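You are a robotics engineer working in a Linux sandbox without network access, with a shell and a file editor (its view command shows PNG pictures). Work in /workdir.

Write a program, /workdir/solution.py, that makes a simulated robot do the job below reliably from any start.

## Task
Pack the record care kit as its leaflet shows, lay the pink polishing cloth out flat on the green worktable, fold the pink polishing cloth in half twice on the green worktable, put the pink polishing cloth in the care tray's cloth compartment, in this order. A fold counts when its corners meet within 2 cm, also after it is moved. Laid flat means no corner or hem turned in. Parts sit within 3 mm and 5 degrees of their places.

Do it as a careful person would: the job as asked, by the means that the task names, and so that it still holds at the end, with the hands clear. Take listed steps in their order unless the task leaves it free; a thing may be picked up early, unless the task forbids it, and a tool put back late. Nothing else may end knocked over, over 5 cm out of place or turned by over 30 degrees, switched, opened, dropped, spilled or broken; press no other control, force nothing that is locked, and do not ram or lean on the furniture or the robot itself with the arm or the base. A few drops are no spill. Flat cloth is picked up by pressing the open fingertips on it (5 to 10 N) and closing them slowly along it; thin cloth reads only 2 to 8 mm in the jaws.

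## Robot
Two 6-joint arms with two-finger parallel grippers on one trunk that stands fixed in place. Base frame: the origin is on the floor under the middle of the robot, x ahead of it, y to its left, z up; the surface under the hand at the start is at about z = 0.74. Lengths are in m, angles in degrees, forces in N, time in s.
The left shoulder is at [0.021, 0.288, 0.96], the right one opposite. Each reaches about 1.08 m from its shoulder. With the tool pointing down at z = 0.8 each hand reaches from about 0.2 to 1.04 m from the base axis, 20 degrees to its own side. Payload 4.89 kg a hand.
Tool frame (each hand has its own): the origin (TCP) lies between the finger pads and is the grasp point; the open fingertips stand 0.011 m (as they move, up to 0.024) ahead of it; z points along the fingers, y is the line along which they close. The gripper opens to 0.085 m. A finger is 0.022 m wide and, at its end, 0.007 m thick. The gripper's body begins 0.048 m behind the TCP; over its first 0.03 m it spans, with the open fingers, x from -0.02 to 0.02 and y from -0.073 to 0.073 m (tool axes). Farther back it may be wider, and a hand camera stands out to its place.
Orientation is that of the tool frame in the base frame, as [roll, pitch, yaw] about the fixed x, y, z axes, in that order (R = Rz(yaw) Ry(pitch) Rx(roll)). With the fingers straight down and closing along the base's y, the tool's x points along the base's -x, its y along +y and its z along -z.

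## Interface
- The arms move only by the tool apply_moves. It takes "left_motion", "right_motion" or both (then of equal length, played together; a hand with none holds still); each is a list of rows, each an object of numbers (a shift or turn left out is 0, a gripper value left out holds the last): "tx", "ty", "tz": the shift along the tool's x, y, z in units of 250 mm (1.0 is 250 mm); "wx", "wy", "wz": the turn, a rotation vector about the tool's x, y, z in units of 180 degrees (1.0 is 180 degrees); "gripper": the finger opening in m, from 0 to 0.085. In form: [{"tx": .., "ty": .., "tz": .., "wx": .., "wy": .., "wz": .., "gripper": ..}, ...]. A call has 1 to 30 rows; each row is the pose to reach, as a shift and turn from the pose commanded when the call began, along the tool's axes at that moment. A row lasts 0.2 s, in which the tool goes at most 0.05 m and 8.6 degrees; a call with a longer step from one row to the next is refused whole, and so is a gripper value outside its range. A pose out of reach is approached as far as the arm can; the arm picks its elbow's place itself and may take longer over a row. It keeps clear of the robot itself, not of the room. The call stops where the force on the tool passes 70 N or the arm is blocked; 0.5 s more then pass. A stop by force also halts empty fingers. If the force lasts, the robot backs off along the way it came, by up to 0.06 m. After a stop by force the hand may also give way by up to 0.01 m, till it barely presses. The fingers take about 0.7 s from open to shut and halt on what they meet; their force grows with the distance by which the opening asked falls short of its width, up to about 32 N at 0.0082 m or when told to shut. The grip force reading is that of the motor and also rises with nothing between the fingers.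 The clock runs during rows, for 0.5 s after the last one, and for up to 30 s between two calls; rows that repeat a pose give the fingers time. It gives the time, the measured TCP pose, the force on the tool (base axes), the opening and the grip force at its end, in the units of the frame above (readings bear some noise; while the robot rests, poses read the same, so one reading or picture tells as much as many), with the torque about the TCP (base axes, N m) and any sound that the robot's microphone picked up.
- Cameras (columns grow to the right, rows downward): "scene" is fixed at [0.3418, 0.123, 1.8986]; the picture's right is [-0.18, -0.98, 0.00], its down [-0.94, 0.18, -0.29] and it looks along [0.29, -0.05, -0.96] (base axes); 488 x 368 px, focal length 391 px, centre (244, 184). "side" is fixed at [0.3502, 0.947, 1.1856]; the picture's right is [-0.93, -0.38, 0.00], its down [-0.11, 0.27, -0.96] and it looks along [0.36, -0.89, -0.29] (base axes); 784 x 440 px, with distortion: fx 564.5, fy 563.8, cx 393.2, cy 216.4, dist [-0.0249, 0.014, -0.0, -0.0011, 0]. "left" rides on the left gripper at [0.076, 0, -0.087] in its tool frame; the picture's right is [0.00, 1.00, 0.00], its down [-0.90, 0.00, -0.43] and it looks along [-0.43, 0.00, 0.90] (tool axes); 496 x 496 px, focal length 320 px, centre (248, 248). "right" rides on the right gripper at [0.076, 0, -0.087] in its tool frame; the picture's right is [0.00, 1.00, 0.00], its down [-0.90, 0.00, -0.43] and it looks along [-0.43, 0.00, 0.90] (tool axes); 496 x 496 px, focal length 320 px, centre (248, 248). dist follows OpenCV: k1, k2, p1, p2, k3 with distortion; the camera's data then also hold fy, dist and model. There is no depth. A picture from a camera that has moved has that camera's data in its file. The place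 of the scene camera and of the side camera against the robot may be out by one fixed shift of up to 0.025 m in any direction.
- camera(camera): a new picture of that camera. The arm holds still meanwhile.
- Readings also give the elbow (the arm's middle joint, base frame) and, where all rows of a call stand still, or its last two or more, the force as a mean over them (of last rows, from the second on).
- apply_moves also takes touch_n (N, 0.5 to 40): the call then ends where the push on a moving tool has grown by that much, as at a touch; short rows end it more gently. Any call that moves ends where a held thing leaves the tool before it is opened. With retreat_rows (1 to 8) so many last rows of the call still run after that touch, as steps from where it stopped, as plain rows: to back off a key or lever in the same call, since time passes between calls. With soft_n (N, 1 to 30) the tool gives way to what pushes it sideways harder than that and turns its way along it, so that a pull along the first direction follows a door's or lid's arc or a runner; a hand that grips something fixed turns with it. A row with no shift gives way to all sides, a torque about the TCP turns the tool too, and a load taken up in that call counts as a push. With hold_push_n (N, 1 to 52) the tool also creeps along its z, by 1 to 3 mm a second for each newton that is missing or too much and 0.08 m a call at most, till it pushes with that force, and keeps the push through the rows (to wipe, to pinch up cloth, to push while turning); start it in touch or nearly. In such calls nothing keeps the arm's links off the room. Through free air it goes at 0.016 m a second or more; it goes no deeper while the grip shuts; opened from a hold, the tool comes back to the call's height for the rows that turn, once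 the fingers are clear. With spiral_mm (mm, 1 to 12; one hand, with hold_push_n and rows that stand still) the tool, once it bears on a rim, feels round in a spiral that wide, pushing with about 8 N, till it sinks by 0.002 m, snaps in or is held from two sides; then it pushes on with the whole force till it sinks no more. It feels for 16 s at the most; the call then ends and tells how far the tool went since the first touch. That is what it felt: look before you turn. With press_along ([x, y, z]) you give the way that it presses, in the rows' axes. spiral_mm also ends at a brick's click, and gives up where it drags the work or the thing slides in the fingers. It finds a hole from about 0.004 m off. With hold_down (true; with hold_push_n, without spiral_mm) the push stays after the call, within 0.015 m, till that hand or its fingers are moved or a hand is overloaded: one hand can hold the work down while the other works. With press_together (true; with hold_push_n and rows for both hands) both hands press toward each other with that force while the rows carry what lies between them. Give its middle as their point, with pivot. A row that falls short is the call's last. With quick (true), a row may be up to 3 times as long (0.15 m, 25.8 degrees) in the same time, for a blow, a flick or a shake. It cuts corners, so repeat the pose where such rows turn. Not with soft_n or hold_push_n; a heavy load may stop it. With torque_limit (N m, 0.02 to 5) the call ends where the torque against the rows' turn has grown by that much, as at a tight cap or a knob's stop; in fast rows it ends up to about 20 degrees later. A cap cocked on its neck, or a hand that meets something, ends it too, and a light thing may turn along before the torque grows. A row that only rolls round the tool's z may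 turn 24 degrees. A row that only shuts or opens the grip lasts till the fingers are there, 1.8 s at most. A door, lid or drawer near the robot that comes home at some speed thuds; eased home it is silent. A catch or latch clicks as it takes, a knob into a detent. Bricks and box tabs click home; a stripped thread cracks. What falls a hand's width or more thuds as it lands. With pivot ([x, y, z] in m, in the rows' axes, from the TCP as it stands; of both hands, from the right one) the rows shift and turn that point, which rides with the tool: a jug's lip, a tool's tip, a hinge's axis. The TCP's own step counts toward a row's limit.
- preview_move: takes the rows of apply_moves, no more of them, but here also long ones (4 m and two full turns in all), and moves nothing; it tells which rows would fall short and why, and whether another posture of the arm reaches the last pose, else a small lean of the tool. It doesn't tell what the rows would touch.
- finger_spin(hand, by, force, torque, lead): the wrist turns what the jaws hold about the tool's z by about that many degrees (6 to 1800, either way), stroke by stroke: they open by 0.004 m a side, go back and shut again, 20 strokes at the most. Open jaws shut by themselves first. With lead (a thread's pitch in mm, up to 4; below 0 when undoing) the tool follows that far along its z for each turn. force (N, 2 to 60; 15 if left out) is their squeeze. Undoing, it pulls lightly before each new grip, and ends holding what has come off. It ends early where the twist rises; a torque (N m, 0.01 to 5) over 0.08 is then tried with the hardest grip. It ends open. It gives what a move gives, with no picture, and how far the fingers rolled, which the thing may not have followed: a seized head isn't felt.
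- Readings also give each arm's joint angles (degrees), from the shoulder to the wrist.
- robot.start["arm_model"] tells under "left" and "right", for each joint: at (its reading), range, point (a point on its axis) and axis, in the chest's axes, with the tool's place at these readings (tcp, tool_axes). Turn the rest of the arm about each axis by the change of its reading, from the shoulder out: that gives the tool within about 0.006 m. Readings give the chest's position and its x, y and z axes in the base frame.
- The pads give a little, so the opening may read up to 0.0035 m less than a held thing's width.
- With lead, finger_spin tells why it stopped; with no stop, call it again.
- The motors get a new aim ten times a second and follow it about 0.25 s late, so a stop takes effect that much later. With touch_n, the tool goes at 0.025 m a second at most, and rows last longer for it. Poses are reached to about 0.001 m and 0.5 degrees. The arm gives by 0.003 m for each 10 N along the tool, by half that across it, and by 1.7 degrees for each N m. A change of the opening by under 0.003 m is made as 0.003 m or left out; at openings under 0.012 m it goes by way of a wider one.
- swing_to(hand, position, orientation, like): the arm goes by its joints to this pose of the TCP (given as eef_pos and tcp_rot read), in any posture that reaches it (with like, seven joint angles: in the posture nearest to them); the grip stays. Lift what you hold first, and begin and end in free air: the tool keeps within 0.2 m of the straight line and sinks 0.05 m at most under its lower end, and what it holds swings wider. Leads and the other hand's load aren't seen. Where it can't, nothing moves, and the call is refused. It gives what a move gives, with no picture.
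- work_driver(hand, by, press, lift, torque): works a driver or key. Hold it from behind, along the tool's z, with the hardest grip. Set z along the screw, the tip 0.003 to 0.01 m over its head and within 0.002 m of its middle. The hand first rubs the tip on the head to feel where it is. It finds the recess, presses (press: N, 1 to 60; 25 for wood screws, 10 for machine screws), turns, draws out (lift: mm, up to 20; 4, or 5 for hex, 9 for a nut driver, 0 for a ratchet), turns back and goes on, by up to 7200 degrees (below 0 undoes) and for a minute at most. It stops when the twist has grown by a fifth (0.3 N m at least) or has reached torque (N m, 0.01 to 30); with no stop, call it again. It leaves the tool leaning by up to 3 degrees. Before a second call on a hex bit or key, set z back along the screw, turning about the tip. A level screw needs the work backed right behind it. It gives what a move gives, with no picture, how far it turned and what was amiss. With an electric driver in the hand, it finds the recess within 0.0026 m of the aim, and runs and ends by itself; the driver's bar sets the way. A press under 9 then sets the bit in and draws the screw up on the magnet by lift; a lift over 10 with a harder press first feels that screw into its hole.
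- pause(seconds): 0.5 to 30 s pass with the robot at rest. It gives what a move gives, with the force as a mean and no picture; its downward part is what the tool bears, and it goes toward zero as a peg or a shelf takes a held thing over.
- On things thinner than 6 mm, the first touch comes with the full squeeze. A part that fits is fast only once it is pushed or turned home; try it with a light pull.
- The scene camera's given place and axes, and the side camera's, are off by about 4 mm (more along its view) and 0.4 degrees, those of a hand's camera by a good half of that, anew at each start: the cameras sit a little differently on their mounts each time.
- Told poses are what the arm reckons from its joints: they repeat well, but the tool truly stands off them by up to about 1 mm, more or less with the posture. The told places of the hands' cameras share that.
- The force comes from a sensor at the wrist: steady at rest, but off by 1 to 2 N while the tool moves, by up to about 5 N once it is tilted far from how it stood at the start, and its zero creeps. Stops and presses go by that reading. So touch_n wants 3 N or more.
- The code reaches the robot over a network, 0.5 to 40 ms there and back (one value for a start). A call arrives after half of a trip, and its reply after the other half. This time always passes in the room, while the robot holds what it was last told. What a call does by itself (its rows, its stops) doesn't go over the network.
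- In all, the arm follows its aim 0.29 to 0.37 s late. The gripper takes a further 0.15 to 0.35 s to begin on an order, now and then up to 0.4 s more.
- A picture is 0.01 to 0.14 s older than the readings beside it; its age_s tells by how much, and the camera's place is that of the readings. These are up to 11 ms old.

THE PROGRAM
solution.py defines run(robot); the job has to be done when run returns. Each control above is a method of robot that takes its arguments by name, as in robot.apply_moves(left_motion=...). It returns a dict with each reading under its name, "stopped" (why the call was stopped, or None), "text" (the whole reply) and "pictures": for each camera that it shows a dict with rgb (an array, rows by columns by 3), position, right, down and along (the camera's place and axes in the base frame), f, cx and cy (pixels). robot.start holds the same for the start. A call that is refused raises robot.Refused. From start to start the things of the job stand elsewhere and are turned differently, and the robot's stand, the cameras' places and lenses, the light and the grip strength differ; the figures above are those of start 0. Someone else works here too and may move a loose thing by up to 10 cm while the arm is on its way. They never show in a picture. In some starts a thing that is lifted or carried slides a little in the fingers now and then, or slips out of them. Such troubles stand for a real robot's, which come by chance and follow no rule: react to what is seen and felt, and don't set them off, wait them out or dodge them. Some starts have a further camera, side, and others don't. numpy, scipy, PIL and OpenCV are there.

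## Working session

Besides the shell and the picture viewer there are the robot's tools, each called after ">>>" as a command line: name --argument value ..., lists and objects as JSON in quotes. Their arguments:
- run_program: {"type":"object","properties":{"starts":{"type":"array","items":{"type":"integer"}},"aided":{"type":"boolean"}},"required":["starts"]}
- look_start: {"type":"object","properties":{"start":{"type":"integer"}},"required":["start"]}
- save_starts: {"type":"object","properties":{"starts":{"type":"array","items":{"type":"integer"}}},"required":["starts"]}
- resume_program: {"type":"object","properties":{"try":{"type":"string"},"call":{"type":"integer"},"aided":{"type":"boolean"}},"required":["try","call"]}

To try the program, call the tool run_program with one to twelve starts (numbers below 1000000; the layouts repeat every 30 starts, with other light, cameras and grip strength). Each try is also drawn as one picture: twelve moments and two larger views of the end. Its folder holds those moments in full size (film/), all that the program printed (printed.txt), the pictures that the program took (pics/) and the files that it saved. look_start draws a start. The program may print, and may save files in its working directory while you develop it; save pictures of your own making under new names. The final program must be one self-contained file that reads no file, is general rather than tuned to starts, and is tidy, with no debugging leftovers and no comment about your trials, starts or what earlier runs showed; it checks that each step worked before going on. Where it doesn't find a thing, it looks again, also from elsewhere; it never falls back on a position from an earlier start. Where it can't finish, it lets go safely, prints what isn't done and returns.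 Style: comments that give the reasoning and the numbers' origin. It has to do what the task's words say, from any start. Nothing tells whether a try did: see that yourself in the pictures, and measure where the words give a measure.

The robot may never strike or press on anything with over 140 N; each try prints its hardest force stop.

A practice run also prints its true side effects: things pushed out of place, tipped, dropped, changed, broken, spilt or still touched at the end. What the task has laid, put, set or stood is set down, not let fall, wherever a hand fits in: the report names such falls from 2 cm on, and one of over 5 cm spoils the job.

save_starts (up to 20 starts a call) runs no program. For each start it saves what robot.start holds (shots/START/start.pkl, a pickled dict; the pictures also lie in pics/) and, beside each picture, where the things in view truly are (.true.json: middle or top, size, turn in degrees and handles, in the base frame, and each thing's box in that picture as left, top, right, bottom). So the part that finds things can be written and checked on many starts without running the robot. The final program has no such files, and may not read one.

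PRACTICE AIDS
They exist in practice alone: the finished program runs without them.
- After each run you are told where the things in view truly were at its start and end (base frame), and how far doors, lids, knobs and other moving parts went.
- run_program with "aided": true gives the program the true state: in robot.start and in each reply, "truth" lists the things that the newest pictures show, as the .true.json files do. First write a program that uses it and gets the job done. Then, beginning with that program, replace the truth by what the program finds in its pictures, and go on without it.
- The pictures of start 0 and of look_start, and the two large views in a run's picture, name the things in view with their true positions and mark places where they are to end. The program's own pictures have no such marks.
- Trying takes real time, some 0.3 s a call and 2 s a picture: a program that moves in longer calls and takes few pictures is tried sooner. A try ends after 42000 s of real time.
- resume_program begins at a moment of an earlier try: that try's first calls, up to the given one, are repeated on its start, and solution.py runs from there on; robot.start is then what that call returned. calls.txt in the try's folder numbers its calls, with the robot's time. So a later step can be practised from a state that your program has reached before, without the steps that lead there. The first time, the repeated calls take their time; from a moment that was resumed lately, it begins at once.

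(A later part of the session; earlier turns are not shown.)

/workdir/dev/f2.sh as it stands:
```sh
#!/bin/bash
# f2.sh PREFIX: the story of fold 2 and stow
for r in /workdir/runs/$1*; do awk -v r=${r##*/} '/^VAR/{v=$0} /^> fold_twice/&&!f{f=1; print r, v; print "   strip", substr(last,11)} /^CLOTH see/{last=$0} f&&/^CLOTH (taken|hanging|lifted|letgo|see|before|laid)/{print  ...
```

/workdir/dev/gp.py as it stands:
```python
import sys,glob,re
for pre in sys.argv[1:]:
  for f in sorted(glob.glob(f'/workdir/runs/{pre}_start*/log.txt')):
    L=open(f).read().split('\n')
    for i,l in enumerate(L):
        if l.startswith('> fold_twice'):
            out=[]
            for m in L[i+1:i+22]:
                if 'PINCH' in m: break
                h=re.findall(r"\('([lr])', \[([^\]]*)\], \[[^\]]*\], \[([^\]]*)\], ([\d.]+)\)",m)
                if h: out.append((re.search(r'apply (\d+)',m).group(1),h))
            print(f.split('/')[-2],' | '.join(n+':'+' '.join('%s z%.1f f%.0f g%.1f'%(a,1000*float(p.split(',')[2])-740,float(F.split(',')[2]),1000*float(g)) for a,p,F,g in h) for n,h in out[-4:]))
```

```bash
cd /workdir; python dev/sl.py 060; python dev/gp.py 060; dev/f2.sh 060 | cut -c1-150
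```

```text
060 110 g 48 2.8 | strip    0   -5    5    2 | gath   16   11   22   22 | hz    0  -28  -28   -2 hx    0  -41  -52  -29 | end   43   38  -28 lat  -56  -60    9 | err 96 (0.012, 0.05)
060 123 g 47 2.9 | strip    2   -2    2    0 | gath   18    3    7   20 | hz    0  -26  -59  -41 hx    0   -3  -11  -16 | end   20   48   26 lat  -13  -38  -20 | err 61 (0.012, 0.05)
060 124 g 48 4.0 | strip    1   -7    3   -4 | gath   19   15   17   18 | hz    0   -6  -10    0 hx    0  -10  -19  -21 | end   -1   -1  -12 lat   -6    3    5 | err 17 (0.012, 0.05)
060 126 g 47 5.9 | strip    0    1    1   -1 | gath   17   16   16   16 | hz    0  -13  -15  -12 hx    0   -6  -23  -21 | end    5    3   -3 lat   -2   -8   -4 | err 9 (0.012, 0.05)
060 140 g 47 2.4 | strip    1   -6    5    1 | gath   20   10   21   23 | hz    0  -17  -30  -28 hx    0   -6  -26  -29 | end   14   13    3 lat  -12  -15  -13 | err 20 (0.012, 0.05)
060 351 g 47 3.2 | strip    0   -3    2    1 | gath   16   12   19   21 | hz    0  -13  -15  -10 hx    0    1  -25  -33 | end    9    2   -7 lat  -11   -1    3 | err 21 (0.012, 0.05)
060 421 g 48 4.2 | strip    0   -2    3    1 | gath   17   17   19   20 | hz    0   -5   -7   -2 hx    0    1  -16  -15 | end    2   -1  -10 lat   -1   -2    3 | err 12 (0.006, 0.04)
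060 451 g 47 3.2 | strip    1   -2    2    2 | gath   17   15   21   22 | hz    0  -13  -14   -8 hx    0    2  -16  -16 | end    3  -12  -28 lat   -2    8   11 | err 33 (0.006, 0.04)
060 883 g 47 3.1 | strip    2   -9    4   -0 | gath   17   13   19   20 | hz    0   -9  -13   -6 hx    0  -13  -27  -27 | end    4    2   -8 lat  -11    0    3 | err 20 (0.006, 0.04)
060 913 g 48 2.8 | strip    0  -12    7    0 | gath   16    3   10   20 | hz    0  -33  -35  -13 hx    0    1  -23  -14 | end   36   37    2 lat  -49  -44   -6 | err 61 (0.006, 0.04)
/060 94 g 48 2.7 | strip   -2    1   -0    1 | gath   18   19   17   20 | hz    0  -23  -20  -11 hx    0    4  -39  -42 | end   20    8   -2 lat   -5   -5    7 | err 27 (0.012, 0.05)
/060 96 g 47 3.2 | strip   -5    1    1    3 | gath   13   12   19   20 | hz    0  -35  -14  -19 hx    0  -13  -22  -37 | end   28  -17    1 lat  -13    9    8 | err 50 (0.006, 0.04)
060_start110 3:l z23.9 f12 g47.9 r z23.4 f8 g47.3 | 3:l z23.7 f16 g48.3 r z23.2 f15 g47.9 | 11:l z26.7 f15 g3.2 r z26.2 f15 g4.6 | 2:l z37.0 f-1 g2.8 r z36.1 f-1 g3.5
060_start123 3:l z24.0 f15 g47.7 r z22.6 f13 g48.0 | 3:l z23.9 f18 g47.7 r z22.6 f16 g48.0 | 11:l z26.7 f8 g3.2 r z25.3 f19 g2.9 | 2:l z35.9 f1 g2.9 r z35.1 f1 g2.9
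060_start124 3:l z23.8 f15 g46.0 r z22.3 f13 g47.6 | 3:l z23.7 f17 g46.4 r z22.2 f17 g48.0 | 11:l z26.7 f19 g4.0 r z25.3 f16 g3.6 | 2:l z36.8 f-1 g4.0 r z35.2 f-1 g3.2
060_start126 3:l z23.5 f16 g48.4 r z22.7 f12 g47.9 | 3:l z23.4 f18 g48.4 r z22.6 f16 g48.4 | 11:l z26.3 f20 g5.9 r z25.6 f18 g3.1 | 2:l z36.2 f-1 g5.9 r z35.5 f-0 g3.1
060_start140 3:l z23.4 f17 g48.4 r z22.9 f14 g48.4 | 3:l z23.4 f17 g48.4 r z22.8 f16 g48.9 | 11:l z26.4 f17 g2.8 r z25.7 f18 g3.6 | 2:l z36.5 f-0 g2.4 r z34.9 f0 g3.2
060_start351 3:l z23.3 f15 g47.5 r z23.3 f14 g46.7 | 3:l z23.2 f18 g48.0 r z23.3 f16 g47.3 | 11:l z26.1 f12 g3.5 r z25.7 f20 g2.7 | 2:l z36.1 f0 g3.2 r z35.5 f-1 g2.7
060_start421 3:l z23.8 f13 g46.4 r z22.9 f14 g47.9 | 3:l z23.6 f19 g46.7 r z22.6 f17 g47.9 | 11:l z26.4 f48 g4.2 r z25.6 f19 g4.6 | 2:l z36.2 f-0 g4.2 r z35.1 f0 g4.2
060_start451 3:l z23.9 f15 g47.6 r z23.3 f14 g47.6 | 3:l z23.8 f17 g47.9 r z23.2 f18 g48.5 | 11:l z26.5 f17 g3.6 r z26.1 f17 g3.2 | 2:l z35.8 f0 g3.2 r z36.5 f0 g2.7
060_start883 3:l z23.4 f17 g48.0 r z23.2 f14 g48.0 | 3:l z23.4 f17 g48.0 r z23.1 f16 g48.4 | 11:l z26.4 f18 g3.9 r z25.7 f18 g2.7 | 2:l z36.3 f-0 g3.1 r z35.1 f-0 g2.7
060_start913 3:l z23.7 f16 g48.4 r z22.9 f14 g48.0 | 3:l z23.7 f16 g48.4 r z22.8 f18 g48.4 | 11:l z26.3 f18 g3.2 r z25.8 f19 g3.2 | 2:l z36.1 f-0 g2.8 r z35.8 f-0 g3.2
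060_start94 3:l z24.0 f16 g45.9 r z23.1 f14 g48.0 | 3:l z24.0 f16 g45.9 r z23.0 f16 g48.0 | 11:l z26.8 f8 g3.3 r z25.7 f19 g3.3 | 2:l z36.0 f-0 g2.7 r z35.8 f-0 g2.7
060_start96 3:l z24.0 f12 g48.0 r z23.1 f8 g48.0 | 3:l z23.9 f16 g48.4 r z22.9 f16 g48.4 | 11:l z26.6 f35 g3.2 r z25.8 f17 g3.2 | 2:l z36.0 f-0 g3.2 r z35.9 f-0 g2.8
060_start110 VAR (0.012, 0.05)
   strip 729,290,4 724,288,2 477,221,3 480,223,4 top 13 d 6 256 4 258 x 261 253
    taken 714,285,4 714,284,2 498,229,3 501,230,4 top 31 d 2 223 3 220 x 223 220
      PINCH l 606,254 g48 -> 2.8; r 635,144 g47 -> 3.5;
    taken 704,295,4 706,290,1 504,240,2 499,233,2 top 32 d 6 208 9 214 x 207 215
      PINCH l 604,254 g50 -> 2.1;
    hanging 778,302,29 757,222,1 747,216,1 752,287,27 top 151 d 87 12 76 30 x 96 70
    letgo 638,263,1 692,218,1 688,213,1 609,267,3 top 40 d 70 6 96 29 x 71 96
    see 631,267,1 687,224,1 683,219,1 602,268,3 top 32 d 71 6 95 29 x 71 96
      OUT sides [145. 118. 123. 124.] span [153. 168.] area 0.294  Tru
060_start123 VAR (0.012, 0.05)
   strip 692,343,3 689,340,1 441,278,2 442,280,3 top 13 d 5 256 2 258 x 259 254
    taken 674,341,3 687,334,2 450,269,3 462,282,5 top 31 d 15 246 18 220 x 235 231
      PINCH l 567,308 g47 -> 2.9; r 596,198 g47 -> 2.9;
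    taken 631,355,3 650,349,2 451,273,3 460,285,4 top 36 d 20 213 15 185 x 198 200
      PINCH l 568,307 g50 -> 4.0;
    hanging 727,375,64 728,359,38 727,329,5 718,347,23 top 157 d 31 45 27 50 x 75 22
    letgo 559,334,1 583,326,2 617,310,1 591,322,2 top 30 d 25 38 29 34 x 63 9
    see 561,335,1 584,327,3 617,310,1 591,322,2 top 25 d 24 37 29 33 x 61 9
      OUT sides [113. 145. 124. 126.] span [151. 152.] area 0.286  Tru
    > stow 
    taken 567,337,3 592,328,4 626,308,1 600,322,2 top 33 d 27 40 30 36 x 66 10
      PINCH r 512,247 g50 -> 1.9;
    laid 587,91,9 596,129,5 615,166,1 602,140,2 top 85 d 39 42 29 52 x 80 13
      GAPS [677.  71.  62.] 1.9
    laid 589,-8,27 600,24,23 617,54,34 606,38,17 top 49 d 34 36 26 50 x 68 16
      GAPS [677. -65.  21.] 1.9
    letgo 589,-8,27 600,26,23 617,54,34 607,40,16 top 50 d 36 35 25 52 x 68 17
    see 589,-8,27 600,26,23 617,54,34 607,40,16 top 50 d 36 35 25 52 x 68 17
      OUT sides [125. 124. 156. 121.] span [157. 162.] area 0.301  Tru
    < put_away  -> False
060_start124 VAR (0.012, 0.05)
   strip 688,388,9 681,382,2 437,321,1 443,323,3 top 12 d 12 252 7 254 x 260 245
    taken 669,385,9 666,381,3 454,325,1 461,327,3 top 29 d 8 219 8 216 x 223 212
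      PINCH l 564,352 g48 -> 4.0; r 593,243 g47 -> 3.2;
    hanging 745,397,28 737,386,22 727,391,18 725,390,28 top 151 d 15 12 10 21 x 21 14
    letgo 601,363,12 603,357,5 599,366,2 588,365,1 top 21 d 9 10 11 17 x 11 17
    see 601,363,12 602,357,5 599,366,1 588,365,1 top 19 d 9 10 11 17 x 12 17
      OUT sides [130. 130. 130. 131.] span [134. 134.] area 0.265  Tru
    > stow 
    taken 607,364,12 613,359,6 609,368,2 598,366,1 top 25 d 10 11 11 14 x 11 17
      PINCH r 525,280 g50 -> 10.4;
    laid 508,184,3 531,201,7 521,200,1 519,189,1 top 82 d 29 12 11 12 x 21 18
      GAPS [577. 122.  61.] 8.4
    laid 514,79,26 538,93,23 528,92,17 527,89,16 top 44 d 28 12 3 19 x 21 14
      GAPS [577. -15.  21.] 8.8
    letgo 513,80,26 538,94,23 528,93,17 527,89,16 top 36 d 29 12 4 19 x 22 14
    see 513,80,26 538,94,23 528,93,17 527,89,16 top 36 d 29 12 4 19 x 22 14
      OUT sides [145. 121. 128. 128.] span [140. 144.] area 0.279  Tru
    < put_away  -> True
060_start126 VAR (0.012, 0.05)
   strip 476,223,3 723,289,2 724,288,1 475,222,1 top 7 d 256 2 258 2 x 256 257
    taken 492,224,3 707,284,3 708,284,1 491,224,1 top 29 d 223 2 225 2 x 224 224
      PINCH l 600,252 g47 -> 5.9; r 631,142 g47 -> 3.1;
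    hanging 758,293,21 777,305,33 773,297,20 758,288,18 top 149 d 25 16 18 6 x 16 30
    letgo 632,260,1 632,265,4 639,264,2 639,258,1 top 21 d 6 7 6 7 x 8 10
    see 632,260,1 634,265,4 639,264,2 639,258,1 top 16 d 6 5 6 7 x 8 9
      OUT sides [126. 132. 131. 131.] span [135. 136.] area 0.266  Tru
    > stow 
    taken 639,263,1 638,263,6 647,265,3 646,262,1 top 34 d 5 10 4 7 x 8 9
      PINCH r 561,179 g50 -> 3.1;
    laid 473,96,1 471,92,7 474,104,3 477,102,1 top 86 d 7 13 4 7 x 8 13
      GAPS [527.  21.  62.] 3.1
    laid 468,-6,16 468,-15,21 472,0,18 472,-2,17 top 47 d 10 16 2 6 x 7 14
      GAPS [ 527. -115.   21.] 3.1
    letgo 468,-6,16 468,-14,22 472,1,18 472,-1,16 top 37 d 10 16 3 6 x 8 15
    see 468,-6,16 468,-14,22 472,1,18 472,-1,16 top 37 d 10 16 3 6 x 8 15
      OUT sides [129. 137. 126. 128.] span [133. 139.] area 0.264  Tru
    < put_away  -> True
060_start140 VAR (0.012, 0.05)
   strip 735,285,3 728,282,1 482,216,4 486,217,6 top 13 d 8 255 5 258 x 262 251
    taken 715,284,2 718,280,1 502,222,4 508,224,6 top 31 d 5 224 7 216 x 222 217
      PINCH l 611,248 g47 -> 2.4; r 640,138 g47 -> 3.2;
    taken 694,291,2 697,288,1 515,239,4 521,241,6 top 34 d 4 189 7 180 x 186 182
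      PINCH l 611,248 g51 -> 4.1;
    hanging 786,323,61 784,309,44 766,296,31 764,295,33 top 154 d 22 26 3 45 x 45 27
    letgo 621,273,2 638,266,3 636,262,1 627,261,1 top 27 d 18 5 9 13 x 19 12
    see 622,273,3 639,265,3 638,262,1 628,261,1 top 26 d 19 4 10 14 x 20 12
      OUT sides [140. 120. 126. 121.] span [136. 141.] area 0.272  Tru
    > stow 
    taken 615,275,2 642,269,3 642,266,1 633,266,1 top 40 d 28 4 9 20 x 28 10
      PINCH r 564,176 g50 -> 3.6;
    laid 648,63,2 669,91,6 672,91,1 670,83,1 top 88 d 35 6 8 30 x 37 9
      GAPS [728.  12.  62.] 3.2
    laid 651,-41,16 678,-8,20 680,-8,17 679,-10,16 top 53 d 43 4 2 42 x 44 5
      GAPS [ 727. -124.   21.] 3.2
    letgo 651,-38,16 679,-7,21 681,-8,17 679,-9,16 top 45 d 42 5 2 40 x 42 5
    see 651,-38,16 679,-7,21 681,-8,17 679,-9,16 top 45 d 42 5 2 40 x 42 5
      OUT sides [133. 127. 128. 127.] span [141. 155.] area 0.282  Tru
    < put_away  -> False
060_start351 VAR (0.012, 0.05)
   strip 691,344,3 688,341,1 441,277,2 442,279,3 top 12 d 5 255 2 257 x 259 254
    taken 675,340,3 676,338,1 459,282,3 462,284,4 top 31 d 3 224 4 220 x 224 221
      PINCH l 568,307 g47 -> 3.2; r 597,197 g47 -> 2.7;
    hanging 742,361,35 746,350,22 720,346,20 711,348,25 top 152 d 17 26 10 35 x 31 35
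    letgo 598,322,8 610,315,4 600,321,1 590,322,1 top 22 d 14 12 10 11 x 7 21
    see 601,322,7 612,314,4 603,321,1 593,323,1 top 22 d 14 12 10 10 x 6 21
      OUT sides [129. 129. 126. 128.] span [132. 138.] area 0.266  Tru
    > stow 
    taken 592,329,9 616,318,6 606,325,1 596,326,1 top 29 d 27 13 10 9 x 17 22
      PINCH r 525,236 g50 -> 8.0;
    laid 596,113,3 619,154,5 612,144,1 609,134,1 top 78 d 47 13 10 25 x 35 23
      GAPS [677.  71.  61.] 4.0
    laid 608,20,17 641,45,21 632,39,17 628,32,16 top 42 d 42 12 8 23 x 31 19
      GAPS [678. -66.  21.] 4.0
    letgo 608,24,22 641,48,21 632,41,16 628,33,16 top 43 d 41 12 9 23 x 30 20
    see 608,24,22 641,48,21 632,41,16 628,33,16 top 41 d 41 12 9 23 x 30 20
      OUT sides [152. 117. 125. 120.] span [146. 151.] area 0.282  Tru
    < put_away  -> True
060_start421 VAR (0.006, 0.04)
   strip 689,294,3 688,291,1 439,226,2 440,228,3 top 14 d 4 257 2 258 x 259 256
    taken 672,291,3 671,290,1 457,233,2 459,235,3 top 30 d 2 221 3 220 x 223 219
      PINCH l 566,258 g48 -> 4.2; r 595,148 g47 -> 4.2;
    hanging 735,303,26 737,300,21 721,295,19 720,300,24 top 150 d 6 17 7 15 x 18 17
    letgo 602,271,5 603,269,4 602,268,2 592,270,1 top 20 d 2 2 10 11 x 4 11
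    see 602,270,5 604,269,4 602,268,2 592,270,1 top 17 d 2 3 10 11 x 4 12
      OUT sides [130. 131. 132. 132.] span [134. 134.] area 0.265  Tru
    > stow 
    taken 607,270,5 608,268,4 606,267,2 596,269,1 top 29 d 2 3 10 12 x 4 12
      PINCH r 516,181 g41 -> 4.2;
    laid 610,103,5 613,102,4 614,100,2 610,91,1 top 75 d 3 3 10 13 x 6 12
      GAPS [677.  21.  61.] 3.4
    laid 618,-5,20 619,-7,19 620,-9,16 618,-14,16 top 42 d 2 4 5 10 x 6 8
      GAPS [ 677. -122.   21.] 3.4
    letgo 617,-5,20 619,-7,19 620,-9,16 618,-14,16 top 41 d 3 4 5 10 x 6 8
    see 617,-6,20 619,-7,19 620,-9,16 618,-14,16 top 37 d 2 4 5 9 x 6 8
      OUT sides [135. 134. 136. 129.] span [136. 139.] area 0.273  Tru
    < put_away  -> True
060_start451 VAR (0.006, 0.04)
   strip 690,299,3 689,294,1 440,231,1 440,234,2 top 15 d 5 257 3 258 x 259 256
    taken 673,298,3 673,295,1 459,240,3 461,242,4 top 31 d 4 221 3 219 x 222 219
      PINCH l 566,265 g47 -> 3.2; r 596,154 g47 -> 2.7;
    hanging 739,313,31 744,303,18 725,303,17 724,306,23 top 149 d 17 19 7 18 x 22 21
    letgo 594,281,5 597,280,4 581,285,1 567,284,1 top 25 d 3 17 14 27 x 14 30
    see 592,282,4 595,281,3 578,287,1 562,286,1 top 28 d 3 18 16 30 x 15 33
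      OUT sides [128. 131. 126. 131.] span [135. 141.] area 0.270  Tru
    > stow 
    taken 594,283,4 598,283,3 581,289,1 565,288,1 top 30 d 4 18 16 30 x 15 33
      PINCH r 505,196 g40 -> 4.4;
    laid 618,107,3 620,109,2 610,94,1 607,78,1 top 78 d 3 18 16 31 x 15 34
      GAPS [677.  21.  61.] 4.1
    laid 627,-4,21 627,-3,19 617,-12,16 615,-22,16 top 43 d 2 14 10 22 x 14 23
      GAPS [ 677. -122.   22.] 4.4
    letgo 626,-4,21 627,-2,19 617,-11,16 615,-21,16 top 34 d 3 14 10 21 x 12 23
    see 626,-4,21 627,-2,19 617,-11,16 615,-22,16 top 34 d 3 14 11 22 x 12 24
      OUT sides [134. 137. 129. 130.] span [138. 142.] area 0.279  Tru
    < put_away  -> True
060_start883 VAR (0.006, 0.04)
   strip 691,244,4 682,237,2 438,177,1 442,179,2 top 12 d 12 251 5 257 x 262 247
    taken 675,239,4 669,236,2 456,183,1 461,185,2 top 31 d 7 219 5 221 x 226 214
      PINCH l 567,206 g47 -> 3.1; r 595,98 g47 -> 2.7;
    hanging 748,264,32 739,246,23 723,254,19 722,255,26 top 150 d 22 18 7 28 x 30 19
    letgo 598,224,8 605,214,5 599,225,1 589,224,1 top 22 d 13 13 10 11 x 7 19
    see 599,224,8 606,214,5 601,225,2 590,225,1 top 22 d 13 12 11 11 x 6 20
      OUT sides [128. 129. 124. 130.] span [130. 137.] area 0.262  Tru
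    > stow 
    taken 561,243,3 605,220,10 601,231,2 590,230,1 top 43 d 50 14 11 32 x 42 20
      PINCH r 513,135 g40 -> 3.1;
    laid 536,13,3 565,55,11 553,54,2 552,43,1 top 82 d 52 15 11 34 x 44 20
      GAPS [628. -29.  61.] 2.7
    laid 540,-97,18 579,-56,26 568,-54,17 566,-62,16 top 48 d 57 14 8 44 x 51 17
      GAPS [ 628. -171.   22.] 2.7
    letgo 540,-91,16 579,-56,26 568,-54,17 567,-62,16 top 38 d 53 14 8 40 x 46 17
    see 540,-91,16 579,-56,26 568,-54,17 566,-62,16 top 38 d 53 14 8 39 x 46 17
      OUT sides [128. 130. 145. 125.] span [147. 156.] area 0.295  Tru
    < put_away  -> False
060_start913 VAR (0.006, 0.04)
   strip 690,244,4 679,237,2 436,175,1 442,178,2 top 12 d 13 251 7 257 x 263 244
    taken 675,239,4 677,233,1 448,168,1 462,180,2 top 30 d 7 238 18 221 x 238 221
      PINCH l 567,207 g48 -> 2.8; r 596,97 g47 -> 3.2;
    taken 655,248,4 661,241,2 453,180,1 467,189,2 top 32 d 9 217 17 197 x 213 201
      PINCH l 568,207 g50 -> 8.8;
    hanging 730,260,36 742,216,3 719,211,1 719,246,23 top 150 d 56 24 41 22 x 61 43
    letgo 586,226,1 634,186,8 634,192,1 590,220,1 top 30 d 63 9 52 7 x 59 56
    see 587,225,1 634,187,8 634,192,1 590,220,1 top 29 d 61 9 52 6 x 57 55
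      OUT sides [149. 124. 126. 125.] span [149. 161.] area 0.293  Tru
060_start94 VAR (0.012, 0.05)
   strip 439,327,3 686,392,5 689,394,4 441,327,1 top 6 d 255 4 257 3 x 259 254
    taken 458,332,3 668,388,4 670,392,3 458,331,1 top 33 d 217 5 221 2 x 220 218
      PINCH l 565,357 g48 -> 2.7; r 596,248 g47 -> 2.7;
    taken 471,351,3 649,395,3 666,397,6 469,348,2 top 41 d 183 17 203 4 x 200 186
      PINCH l 564,357 g50 -> 3.6;
    hanging 701,413,41 742,421,52 749,411,29 708,399,32 top 159 d 43 26 43 18 x 50 45
    letgo 573,380,1 576,374,6 597,374,11 586,371,2 top 35 d 8 22 15 16 x 27 11
    see 573,380,1 577,374,8 598,374,10 586,371,2 top 33 d 10 21 15 16 x 27 11
      OUT sides [116. 142. 127. 130.] span [134. 143.] area 0.271  Tru
    > stow 
    taken 585,376,1 590,371,8 610,368,9 598,367,1 top 33 d 10 20 14 16 x 27 11
      PINCH r 517,284 g50 -> 11.1;
    laid 519,201,1 518,191,2 535,221,10 533,209,2 top 76 d 10 35 15 16 x 27 23
      GAPS [577. 120.  61.] 11.1
    laid 519,97,16 516,81,21 536,106,37 533,103,26 top 47 d 17 36 12 18 x 28 28
      GAPS [577. -15.  21.] 11.1
    letgo 519,97,16 515,81,21 536,106,37 533,103,26 top 46 d 17 36 12 18 x 28 29
    see 519,97,16 515,82,20 536,106,37 533,103,26 top 46 d 16 36 12 18 x 28 28
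      OUT sides [133. 132. 126. 132.] span [140. 145.] area 0.285  Tru
    < put_away  -> False
060_start96 VAR (0.006, 0.04)
   strip 437,227,3 684,290,4 689,293,1 440,227,1 top 10 d 255 7 258 4 x 261 252
    taken 456,233,3 672,285,6 678,289,1 458,233,1 top 32 d 222 9 227 3 x 229 220
      PINCH l 565,257 g47 -> 3.2; r 595,148 g47 -> 2.8;
    hanging 720,298,22 754,314,41 745,295,6 739,286,27 top 150 d 42 41 24 23 x 30 35
    letgo 594,274,2 594,266,5 624,260,1 576,270,2 top 22 d 9 31 49 18 x 33 19
    see 594,274,2 595,266,6 625,260,1 576,270,2 top 23 d 9 31 50 18 x 34 20
      OUT sides [114. 149. 122. 129.] span [136. 149.] area 0.274  Tru
    > stow 
    taken 607,270,2 598,260,6 631,253,1 589,266,3 top 33 d 14 34 44 18 x 29 11
      PINCH r 512,191 g40 -> 2.0;
    laid 468,106,2 476,108,4 490,133,1 468,91,3 top 76 d 8 29 47 15 x 35 19
      GAPS [528.  21.  61.] 2.0
    laid 453,-20,17 461,-23,21 472,3,30 456,-33,18 top 42 d 9 30 41 13 x 33 12
      GAPS [ 528. -122.   21.] 2.0
    letgo 453,-19,18 461,-22,20 472,3,30 456,-32,18 top 36 d 9 29 40 13 x 31 11
    see 453,-19,18 461,-22,20 472,3,30 456,-32,18 top 36 d 9 29 40 13 x 31 11
      OUT sides [127. 120. 152. 121.] span [138. 152.] area 0.278  Tru
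    < put_away  -> False
```

```bash
cd /workdir; for r in runs/060_*; do grep -o 'real [0-9]*/[0-9]*' $r/log.txt | tail -1; done; nproc; free -g; ls runs/060_start421 | head -50; cat runs/060_start421/calls.txt | tail -60 | cut -c1-150
```

```text
real 1/487
real 1/623
real 1/528
real 1/601
real 2/568
real 1/534
real 1/550
real 1/530
real 1/492
real 1/399
real 1/601
real 1/526
2
               total        used        free      shared  buff/cache   available
Mem:               3           0           3           0           0           3
Swap:              0           0           0
calls.txt
film
film.png
log.txt
mount.pkl
pics
printed.txt
solution.py
v001.pkl
v002.pkl
v003.pkl
v004.pkl
v005.pkl
v006.pkl
v007.pkl
v008.pkl
v009.pkl
v010.pkl
v011.pkl
v012.pkl
v013.pkl
v014.pkl
v015.pkl
v016.pkl
v017.pkl
v018.pkl
v019.pkl
v020.pkl
v021.pkl
v022.pkl
v023.pkl
v024.pkl
v025.pkl
v026.pkl
v027.pkl
v028.pkl
v029.pkl
v030.pkl
v031.pkl
v032.pkl
v033.pkl
v034.pkl
v035.pkl
v036.pkl
v037.pkl
v038.pkl
v039.pkl
v040.pkl
v041.pkl
v042.pkl
118 172.3 s apply_moves
119 172.3 s camera
120 175.4 s apply_moves
121 176.6 s apply_moves
122 178.1 s apply_moves
123 179.5 s apply_moves
124 188.0 s apply_moves
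125 189.0 s apply_moves
126 194.1 s apply_moves
127 194.1 s camera
128 197.3 s apply_moves
129 197.3 s camera
130 198.6 s apply_moves
131 199.8 s apply_moves
132 200.9 s apply_moves
133 203.5 s apply_moves
134 205.9 s apply_moves
135 205.9 s camera
136 209.2 s apply_moves
137 210.5 s apply_moves
138 211.9 s apply_moves
139 213.4 s apply_moves
140 214.6 s apply_moves
141 216.7 s apply_moves
142 218.6 s apply_moves
143 227.2 s apply_moves
144 228.3 s apply_moves
145 228.3 s camera
146 232.0 s apply_moves
147 232.0 s camera
148 235.7 s apply_moves
149 235.7 s camera
150 237.2 s apply_moves
151 238.4 s apply_moves
152 239.5 s apply_moves
153 241.5 s apply_moves
154 243.8 s apply_moves
155 243.8 s camera
156 245.9 s apply_moves
157 245.9 s camera
158 248.3 s apply_moves
159 249.8 s apply_moves
160 251.2 s apply_moves
161 254.8 s apply_moves
162 255.9 s apply_moves
163 255.9 s camera
164 262.6 s apply_moves
165 262.6 s camera
166 265.2 s apply_moves
167 265.2 s camera
168 267.3 s apply_moves
169 267.3 s camera
170 268.2 s apply_moves
171 269.2 s apply_moves
172 270.3 s apply_moves
173 271.5 s apply_moves
174 271.6 s camera
175 272.8 s apply_moves
176 272.9 s camera
177 272.9 s camera
```

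View /workdir/runs/060_start421/film.png

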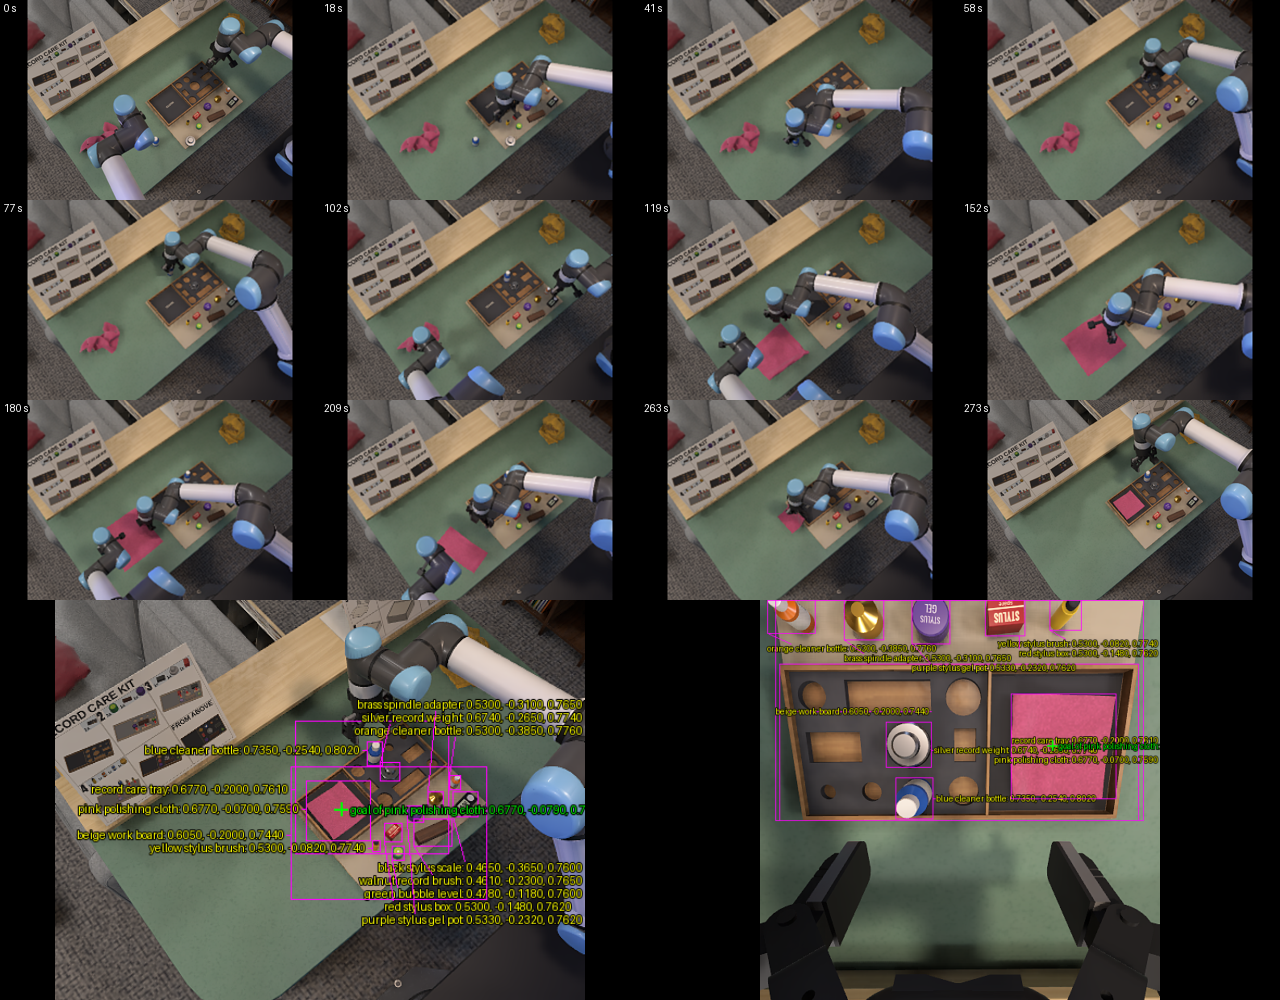

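```bash
cd /workdir; cat src/00_head.py src/10_arms.py src/50_bench.py
```

```text
"""Pack the record care kit, lay the polishing cloth flat, fold it twice and stow it.

Lengths are in metres and angles in degrees; poses are 4 x 4 matrices in the base frame.
"""
import collections
import copy
import functools
import itertools

import cv2
import numpy as np
from scipy import ndimage, optimize
from scipy.spatial.transform import Rotation

HANDS = ("left", "right")
OTHER = {"left": "right", "right": "left"}
UP = np.array([0.0, 0.0, 1.0])


class GiveUp(Exception):
    """A step cannot be finished; the message says what is left undone."""


# ------------------------------------------------------------------------------------------------
# Geometry
# ------------------------------------------------------------------------------------------------

def unit(vector):
    vector = np.asarray(vector, float)
    return vector / np.maximum(np.linalg.norm(vector, axis=-1, keepdims=True), 1e-12)


def dist(a, b):
    return np.linalg.norm(np.asarray(a) - np.asarray(b), axis=-1)


def wrap(angle, period=360.0):
    return (angle + period / 2) % period - period / 2


def bearing(vector):
    return np.degrees(np.arctan2(vector[1], vector[0]))


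def toward(angle):
    """The level unit vector with that bearing, as (x, y)."""
    return np.array([np.cos(np.radians(angle)), np.sin(np.radians(angle))])


def spin(axis, angle):
    return Rotation.from_rotvec(unit(axis) * np.radians(angle)).as_matrix()


def angle_between(a, b):
    return np.degrees(np.arccos(np.clip(unit(a) @ unit(b), -1.0, 1.0)))


def swing(a, b):
    """The smallest rotation that takes direction a to direction b."""
    axis = np.cross(a, b)
    return spin(axis if np.linalg.norm(axis) > 1e-9 else [1, 0, 0], angle_between(a, b))


def pose(position, rotation=np.eye(3)):
    result = np.eye(4)
    result[:3, :3], result[:3, 3] = rotation, position
    return result


def shifted(frame, shift):
    return pose(frame[:3, 3] + shift, frame[:3, :3])


def at_height(frame, z):
    return pose([*frame[:2, 3], z], frame[:3, :3])


def apply(frame, points):
    return np.asarray(points) @ frame[:3, :3].T + frame[:3, 3]


def inverse(frame):
    return pose(-frame[:3, :3].T @ frame[:3, 3], frame[:3, :3].T)


def nudged(frame, change):
    """The frame shifted by change[:3] and turned about its own origin by the vector change[3:]."""
    return pose(frame[:3, 3] + change[:3], Rotation.from_rotvec(change[3:]).as_matrix() @ frame[:3, :3])


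def turn_between(a, b):
    return np.degrees(Rotation.from_matrix(a[:3, :3].T @ b[:3, :3]).magnitude())


# ------------------------------------------------------------------------------------------------
# Arms
# ------------------------------------------------------------------------------------------------

DOWN = np.diag([-1.0, 1.0, -1.0])   # fingers down, closing along y, camera on the robot's side
WIDE_OPEN = 0.085
# Lengths read off arm_model. The wrist lies beside the plane of upper arm and forearm.
SHOULDER_Z, ARM_LENGTH, WRIST_OFFSET, WRIST_LINK, WRIST_TO_TCP = 0.96, 0.425 + 0.392, 0.133, 0.100, 0.242
WRIST_RANGE = 168.0                 # the last joint has +-175 degrees


def tool(position, yaw=0.0, lean=(0.0, 0.0)):
    """Fingers down, turned by yaw; lean is a level vector (degrees long) that the body tips toward."""
    return pose(position, spin([-lean[1], lean[0], 0], np.hypot(*lean)) @ spin(UP, yaw) @ DOWN)


def fingertip(opening):
    """How far the fingertips stand ahead of the TCP: 11 mm open, 24 mm shut, on a 57 mm link's arc."""
    link = 0.05715
    return 0.024 - link * (0.9957 - np.sqrt(1 - ((opening / 2 - 0.0053) / link) ** 2))


class Arms:
    """Moves the hands through base-frame poses. Rows count from the last commanded pose, so that is kept."""

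    def __init__(self, robot):
        self.robot = robot
        self.reply = robot.start
        self.axis = {hand: np.array(robot.start["arm_model"][hand]["point"][0][:2]) for hand in HANDS}
        self.aim = {hand: self.pose(hand) for hand in HANDS}

    def pose(self, hand):
        rotation = Rotation.from_euler("xyz", self.reply[hand + "_tcp_rot"], degrees=True)
        return pose(self.reply[hand + "_eef_pos"], rotation.as_matrix())

    def gap(self, hand):
        return self.reply[hand + "_finger_gap"]

    def force(self, hand):
        return np.array(self.reply[hand + "_ft_force"])

    def slack_yaw(self, hand, position):
        """The yaw at which the wrist's last joint is in the middle of its range there."""
        reach = np.asarray(position)[:2] - self.axis[hand]
        beside = np.degrees(np.arcsin(min(WRIST_OFFSET / np.linalg.norm(reach), 0.9)))
        return bearing(reach) + (beside if hand == "left" else -beside)

    def stretch(self, hand, frame):
        """The share of their joint length that upper arm and forearm have to span for this tool pose."""
        wrist = apply(frame, [0, 0, -WRIST_TO_TCP])
        radius = np.sqrt(max(dist(wrist[:2], self.axis[hand]) ** 2 - WRIST_OFFSET ** 2, 0))
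        # The link before the wrist lies in the arm's plane, square to the tool.
        link = WRIST_LINK * unit([-frame[2, 2], frame[:2, 2] @ toward(self.slack_yaw(hand, wrist))])
        return dist([radius, wrist[2] - SHOULDER_Z], link) / ARM_LENGTH

    def split(self, hand, frame):
        """A tool pose's lean (a rotation vector) and its yaw, unwrapped into the wrist's range."""
        lean = swing(UP, -frame[:3, 2])
        middle = self.slack_yaw(hand, frame[:3, 3])
        yaw = bearing(-(lean.T @ frame[:3, 0]))
        return Rotation.from_matrix(lean).as_rotvec(), middle + wrap(yaw - middle)

    def wrist_allows(self, hand, frame):
        return abs(self.split(hand, frame)[1] - self.slack_yaw(hand, frame[:3, 3])) < WRIST_RANGE

    def rows_needed(self, hand, start, goal, step, turn):
        (lean_a, yaw_a), (lean_b, yaw_b) = self.split(hand, start), self.split(hand, goal)
        sweep = np.degrees(dist(lean_a, lean_b)), abs(yaw_b - yaw_a)
        angle = np.hypot(*sweep) + 0.4 * min(sweep)
        return max(1, int(np.ceil(max(dist(start[:3, 3], goal[:3, 3]) / step, angle / turn))))

    def line(self, hand, start, goal, count):
        """Poses on the straight way to the goal; the yaw goes round the way that the wrist can."""
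        (lean_a, yaw_a), (lean_b, yaw_b) = self.split(hand, start), self.split(hand, goal)
        return [pose(start[:3, 3] + s * (goal[:3, 3] - start[:3, 3]),
                     Rotation.from_rotvec(lean_a + s * (lean_b - lean_a)).as_matrix()
                     @ spin(UP, yaw_a + s * (yaw_b - yaw_a)) @ DOWN)
                for s in np.arange(1, count + 1) / count]

    def route(self, goals, step=0.048, turn=8.2):
        """For each hand, poses through its list of goals; both hands reach each goal together."""
        goals = {hand: way if isinstance(way, list) else [way] for hand, way in goals.items()}
        tracks = {hand: [self.aim[hand]] for hand in goals}
        for leg in zip(*goals.values()):
            count = max(self.rows_needed(hand, tracks[hand][-1], goal, step, turn)
                        for hand, goal in zip(goals, leg))
            for hand, goal in zip(goals, leg):
                tracks[hand] += self.line(hand, tracks[hand][-1], goal, count)
        return {hand: track[1:] for hand, track in tracks.items()}

    def rows(self, hand, track, openings=None):
        rows = []
        for index, frame in enumerate(track):
            change = inverse(self.aim[hand]) @ frame
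            values = [*change[:3, 3] / 0.25, *Rotation.from_matrix(change[:3, :3]).as_rotvec() / np.pi]
            rows.append(dict(zip(("tx", "ty", "tz", "wx", "wy", "wz"), map(float, values))))
            if openings is not None and openings[index] is not None:
                rows[-1]["gripper"] = float(np.clip(openings[index], 0.0, WIDE_OPEN))
        return rows

    def play(self, tracks, grip=None, sprung=False, **options):
        """Run the tracks, a pose a row, and tell whether they were run to their end.

        grip gives a hand's opening: one value for all rows, or a list with one for each.
        With sprung the hands are meant to bear on something, and stay short of their poses.
        """
        count = len(next(iter(tracks.values())))
        openings = {hand: value if isinstance(value, list) else [value] * count
                    for hand, value in (grip or {}).items()}
        for first in range(0, count, 30):
            chunk = slice(first, first + 30)
            motions = {hand + "_motion": self.rows(hand, track[chunk], openings.get(hand, [None] * count)[chunk])
                       for hand, track in tracks.items()}
            self.reply = self.robot.apply_moves(**motions, **options)
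            goals = {hand: track[chunk][-1] for hand, track in tracks.items()}
            if sprung and not self.reply["stopped"]:
                self.aim.update(goals)
                continue
            # A row that falls short ends the call without notice, so the poses are compared.
            arrived = not self.reply["stopped"] and all(
                dist(self.pose(hand)[:3, 3], goal[:3, 3]) < 0.006 and turn_between(self.pose(hand), goal) < 3
                for hand, goal in goals.items())
            # The commanded pose is never told. Readings scatter round it by 0.5 mm, so after a plain
            # move it is put halfway between goal and reading, and errors die away instead of adding up.
            for hand, goal in goals.items():
                plain = arrived and "hold_push_n" not in options
                self.aim[hand] = self.line(hand, goal, self.pose(hand), 2)[0] if plain else self.pose(hand)
            if not arrived:
                return False
        return True

    def move(self, grip=None, step=0.048, turn=8.2, settle=0, options=None, **goals):
        """Straight moves through the given poses (left=..., right=...), then `settle` rows at rest."""
        tracks = {hand: track + track[-1:] * settle for hand, track in self.route(goals, step, turn).items()}
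        return self.play(tracks, grip, **(options or {}))

    def travel(self, grip=None, **goals):
        """A brisk move through free air, with a row at rest so that a picture can follow."""
        return self.move(grip, step=0.075, turn=20.0, settle=1, options={"quick": True}, **goals)

    def set_grip(self, **openings):
        return self.play({hand: [self.aim[hand]] for hand in openings}, openings)

    def can_reach(self, **goals):
        """Whether the hands would get through these poses, by the robot's own preview."""
        tracks = self.route(goals, step=0.25, turn=60.0)
        reply = self.robot.preview_move(**{hand + "_motion": self.rows(hand, track)
                                           for hand, track in tracks.items()})
        return not any("fall short" in key for key in reply)


# ------------------------------------------------------------------------------------------------
# What is known of the bench
# ------------------------------------------------------------------------------------------------

SAFE_Z = 0.89                       # the TCP's height at which shut fingers pass over the tall bottle
PARKED = {"left": tool([0.40, 0.60, 1.05]), "right": tool([0.42, -0.45, 1.05])}
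TRAY_MET = 0.35                     # a true fit meets about 0.7 of the tray's borders, a false one under 0.2


def overlook(point, height, yaw=0.0, lean=12.0):
    """A tool pose whose camera is that high over the table and has the point clear of the fingers."""
    frame = tool(np.zeros(3), yaw, lean * toward(yaw))
    eye = np.array([*(np.asarray(point)[:2] - 0.03 * height * toward(yaw)), TABLE_Z + height])
    return shifted(frame, eye - apply(frame, CAMERA_IN_TOOL[:3, 3]))


@functools.lru_cache(maxsize=None)
def hand_points(opening):
    """Points over the gripper, its camera and the wrist, for clearance checks; the first 60 are on a fingertip."""
    weights = np.array([np.prod(np.where(list(itertools.product((0, 1), repeat=3)), mix, 1 - np.array(mix)), 1)
                        for mix in itertools.product((0, 0.33, 0.67, 1), (0, 0.25, 0.5, 0.75, 1), (0, 0.5, 1))])
    camera = [(x, y, z) for z in (-0.072, -0.125) for x in (0.04, 0.10) for y in (-0.028, 0.028)]
    wrist = [(x, y, z) for z in (-0.16, -0.30) for x in (-0.06, 0.06) for y in (-0.06, 0.06)]
    return np.vstack([weights @ block for block in [*hand_blocks(opening), np.array(camera), np.array(wrist)]])


class Bench:
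    """The tray and the parts as last seen, and the cameras that see them."""

    def __init__(self, robot):
        self.robot = robot
        self.arms = Arms(robot)
        self.mount = {hand: np.eye(4) for hand in HANDS}
        self.tray = None
        self.loose = {}             # part -> frame
        self.packed = []
        self.wide_views = []

    def look(self, hand):
        picture = self.robot.camera(camera=hand)["pictures"][hand]
        return View(picture, self.mount[hand], self.arms.gap(hand))

    def view_from(self, hand, frame):
        """Go there over the top of everything, and take a picture."""
        here = self.arms.aim[hand]
        way = [at_height(here, SAFE_Z)] if here[2, 3] < SAFE_Z - 0.005 else []
        self.arms.travel(**{hand: way + [frame]})
        return self.look(hand)

    def places(self):
        return {**self.loose, **{part: self.tray @ part.pocket for part in self.packed}}

    def clearance(self, points, but=None):
        """The least distance of these points from the parts and the tray."""
        local = apply(inverse(self.tray), points)
        foam, cloth = (outside(size, local - [x, 0, 0]) for x, size in (FOAM_BAY, CLOTH_BAY))
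        walls = np.maximum(outside(TRAY_SIZE, local), -np.minimum(foam, cloth))
        least = min(block_distance(across, local[:, 2] - top).min()
                    for across, top in ((walls, TRAY_TOP), (foam, FOAM_TOP), (cloth, POCKET_FLOOR)))
        for part, frame in self.places().items():
            near = points[dist(points, part.middle(frame)) < np.hypot(part.radius, part.height / 2) + 0.03]
            if part is not but and len(near):
                least = min(least, part.distance(apply(inverse(frame), near)).min())
        return least

    def without_parts(self, view, extra=()):
        """A copy of the view in which the known parts block the sight."""
        other = copy.copy(view)
        other.clear = view.clear.copy()
        for part, frame in [*self.places().items(), *extra]:
            other.hide(apply(frame, part.edge))
        return other

    def track_tray(self, views, held=()):
        """Bring the tray's place up to date, searching if it has been moved; False if it isn't to be seen."""
        def fit_from(frame):
            self.tray = frame
            return refine_tray(frame, [self.without_parts(view, held) for view in views], self.packed)[::2]

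        before = self.tray
        fits = [] if before is None else [fit_from(before)]
        if not fits or fits[0][1] < 1.5 * TRAY_MET:
            fits.append(fit_from(search_tray(views, self.packed, before)))
        frame, met = max(fits, key=lambda fit: fit[1])
        # In deep shade few borders are met; then it does if the search comes out at the old place.
        seen = met > TRAY_MET or (before is not None and dist(fits[1][0][:3, 3], before[:3, 3]) < 0.003)
        self.tray = frame if seen else before
        return seen

    def calibrate(self, hand, far_views):
        """A hand camera sits some millimetres off its told place, more than the pockets' 1 mm of play.

        Seen from three sides, the tray gives its own place and the camera's seat together.
        """
        for _ in range(3):
            middle = apply(self.tray, [FOAM_BAY[0], 0, 0])[:2]
            slack = self.arms.slack_yaw(hand, middle)
            views = [self.view_from(hand, tool([*(middle + 0.04 * toward(slack + yaw)), z], slack + yaw))
                     for yaw, z in ((-100, 0.90), (5, 0.95), (110, 0.89))]
            frame, mount, met = refine_tray(self.tray, views + far_views, self.packed, mount=self.mount[hand])
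            if min(refine_tray(frame, [view], self.packed, reaches=(2,))[2] for view in views) > TRAY_MET:
                self.tray, self.mount[hand] = frame, mount
                return
            # The views disagree, so the tray was moved meanwhile.
            for view in views + far_views:
                view.frame = view.told @ self.mount[hand]
            far_views = [self.view_from(hand, overlook(middle, 0.42))]
            self.track_tray(far_views)
        raise GiveUp("the tray could not be measured")

    def overview(self, round_number=0):
        """Views of the right half of the table from high up; each further round stands elsewhere."""
        offset = 0.07 * toward(137 * round_number) * (round_number > 0)
        middle = np.array([0.53, -0.20]) if self.tray is None else self.tray[:2, 3] - [0.08, 0]
        spots = [middle + offset + [0, y] for y in (-0.14, 0.03, 0.20, 0.37)[:3 + (round_number > 0)]]
        spots.sort(key=lambda spot: spot[1] * np.sign(middle[1] - self.arms.aim["right"][1, 3] + 1e-6))
        self.wide_views = [self.view_from("right", overlook(spot, 0.42)) for spot in spots]
        return self.wide_views

    def take_stock(self):
        """Find the tray, calibrate the right camera on it and find the parts."""
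        self.arms.travel(grip={hand: WIDE_OPEN for hand in HANDS}, left=PARKED["left"],
                         right=overlook([0.53, -0.34], 0.42))
        for round_number in range(4):
            views = self.overview(round_number)
            if self.track_tray(views):
                self.calibrate("right", views)
                self.loose = search_parts(KIT, views, self.tray, {})
                return
        raise GiveUp("the tray was not found")

    def recheck(self, views):
        """Drop what these views should show and don't, and look in them for what is missing."""
        for part, frame in list(self.loose.items()):
            shown = [view for view in views if view.sees(view.project(apply(frame, part.edge))).mean() > 0.8]
            if shown:
                score, frame = slide(part, [frame], shown, square_of_shifts(0.004, 0.001))[0]
                if likeness(part, frame, shown)[0] < DOUBTFUL:
                    del self.loose[part]
        missing = [part for part in KIT if part not in self.places()]
        if missing:
            self.loose.update(search_parts(missing, views, self.tray, self.places()))

    def is_seated(self, part, views):
        """Whether the views show the part down in its pocket; one on the rim stands 10 mm higher."""
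        home = self.tray @ part.pocket
        frame = refine(part.seated, home, views, (0, 1) if part.round else (0, 1, 5), (4, 3, 2))
        return (dist(frame[:3, 3], home[:3, 3]) < 0.0025 and turn_between(frame, home) < 4
                and likeness(part.seated, frame, views)[0] > DOUBTFUL)

    def hunt(self, part):
        """Search the table and the tray for a lost part, from new places each time."""
        for round_number in range(4):
            views = self.overview(round_number)
            self.track_tray(views)
            self.recheck(views)
            if part not in self.loose:
                self.loose.update(search_parts([part], views, self.tray, self.places(), on_tray=True))
            if part in self.loose:
                return
        raise GiveUp(f"the {part.name} was not found")
```

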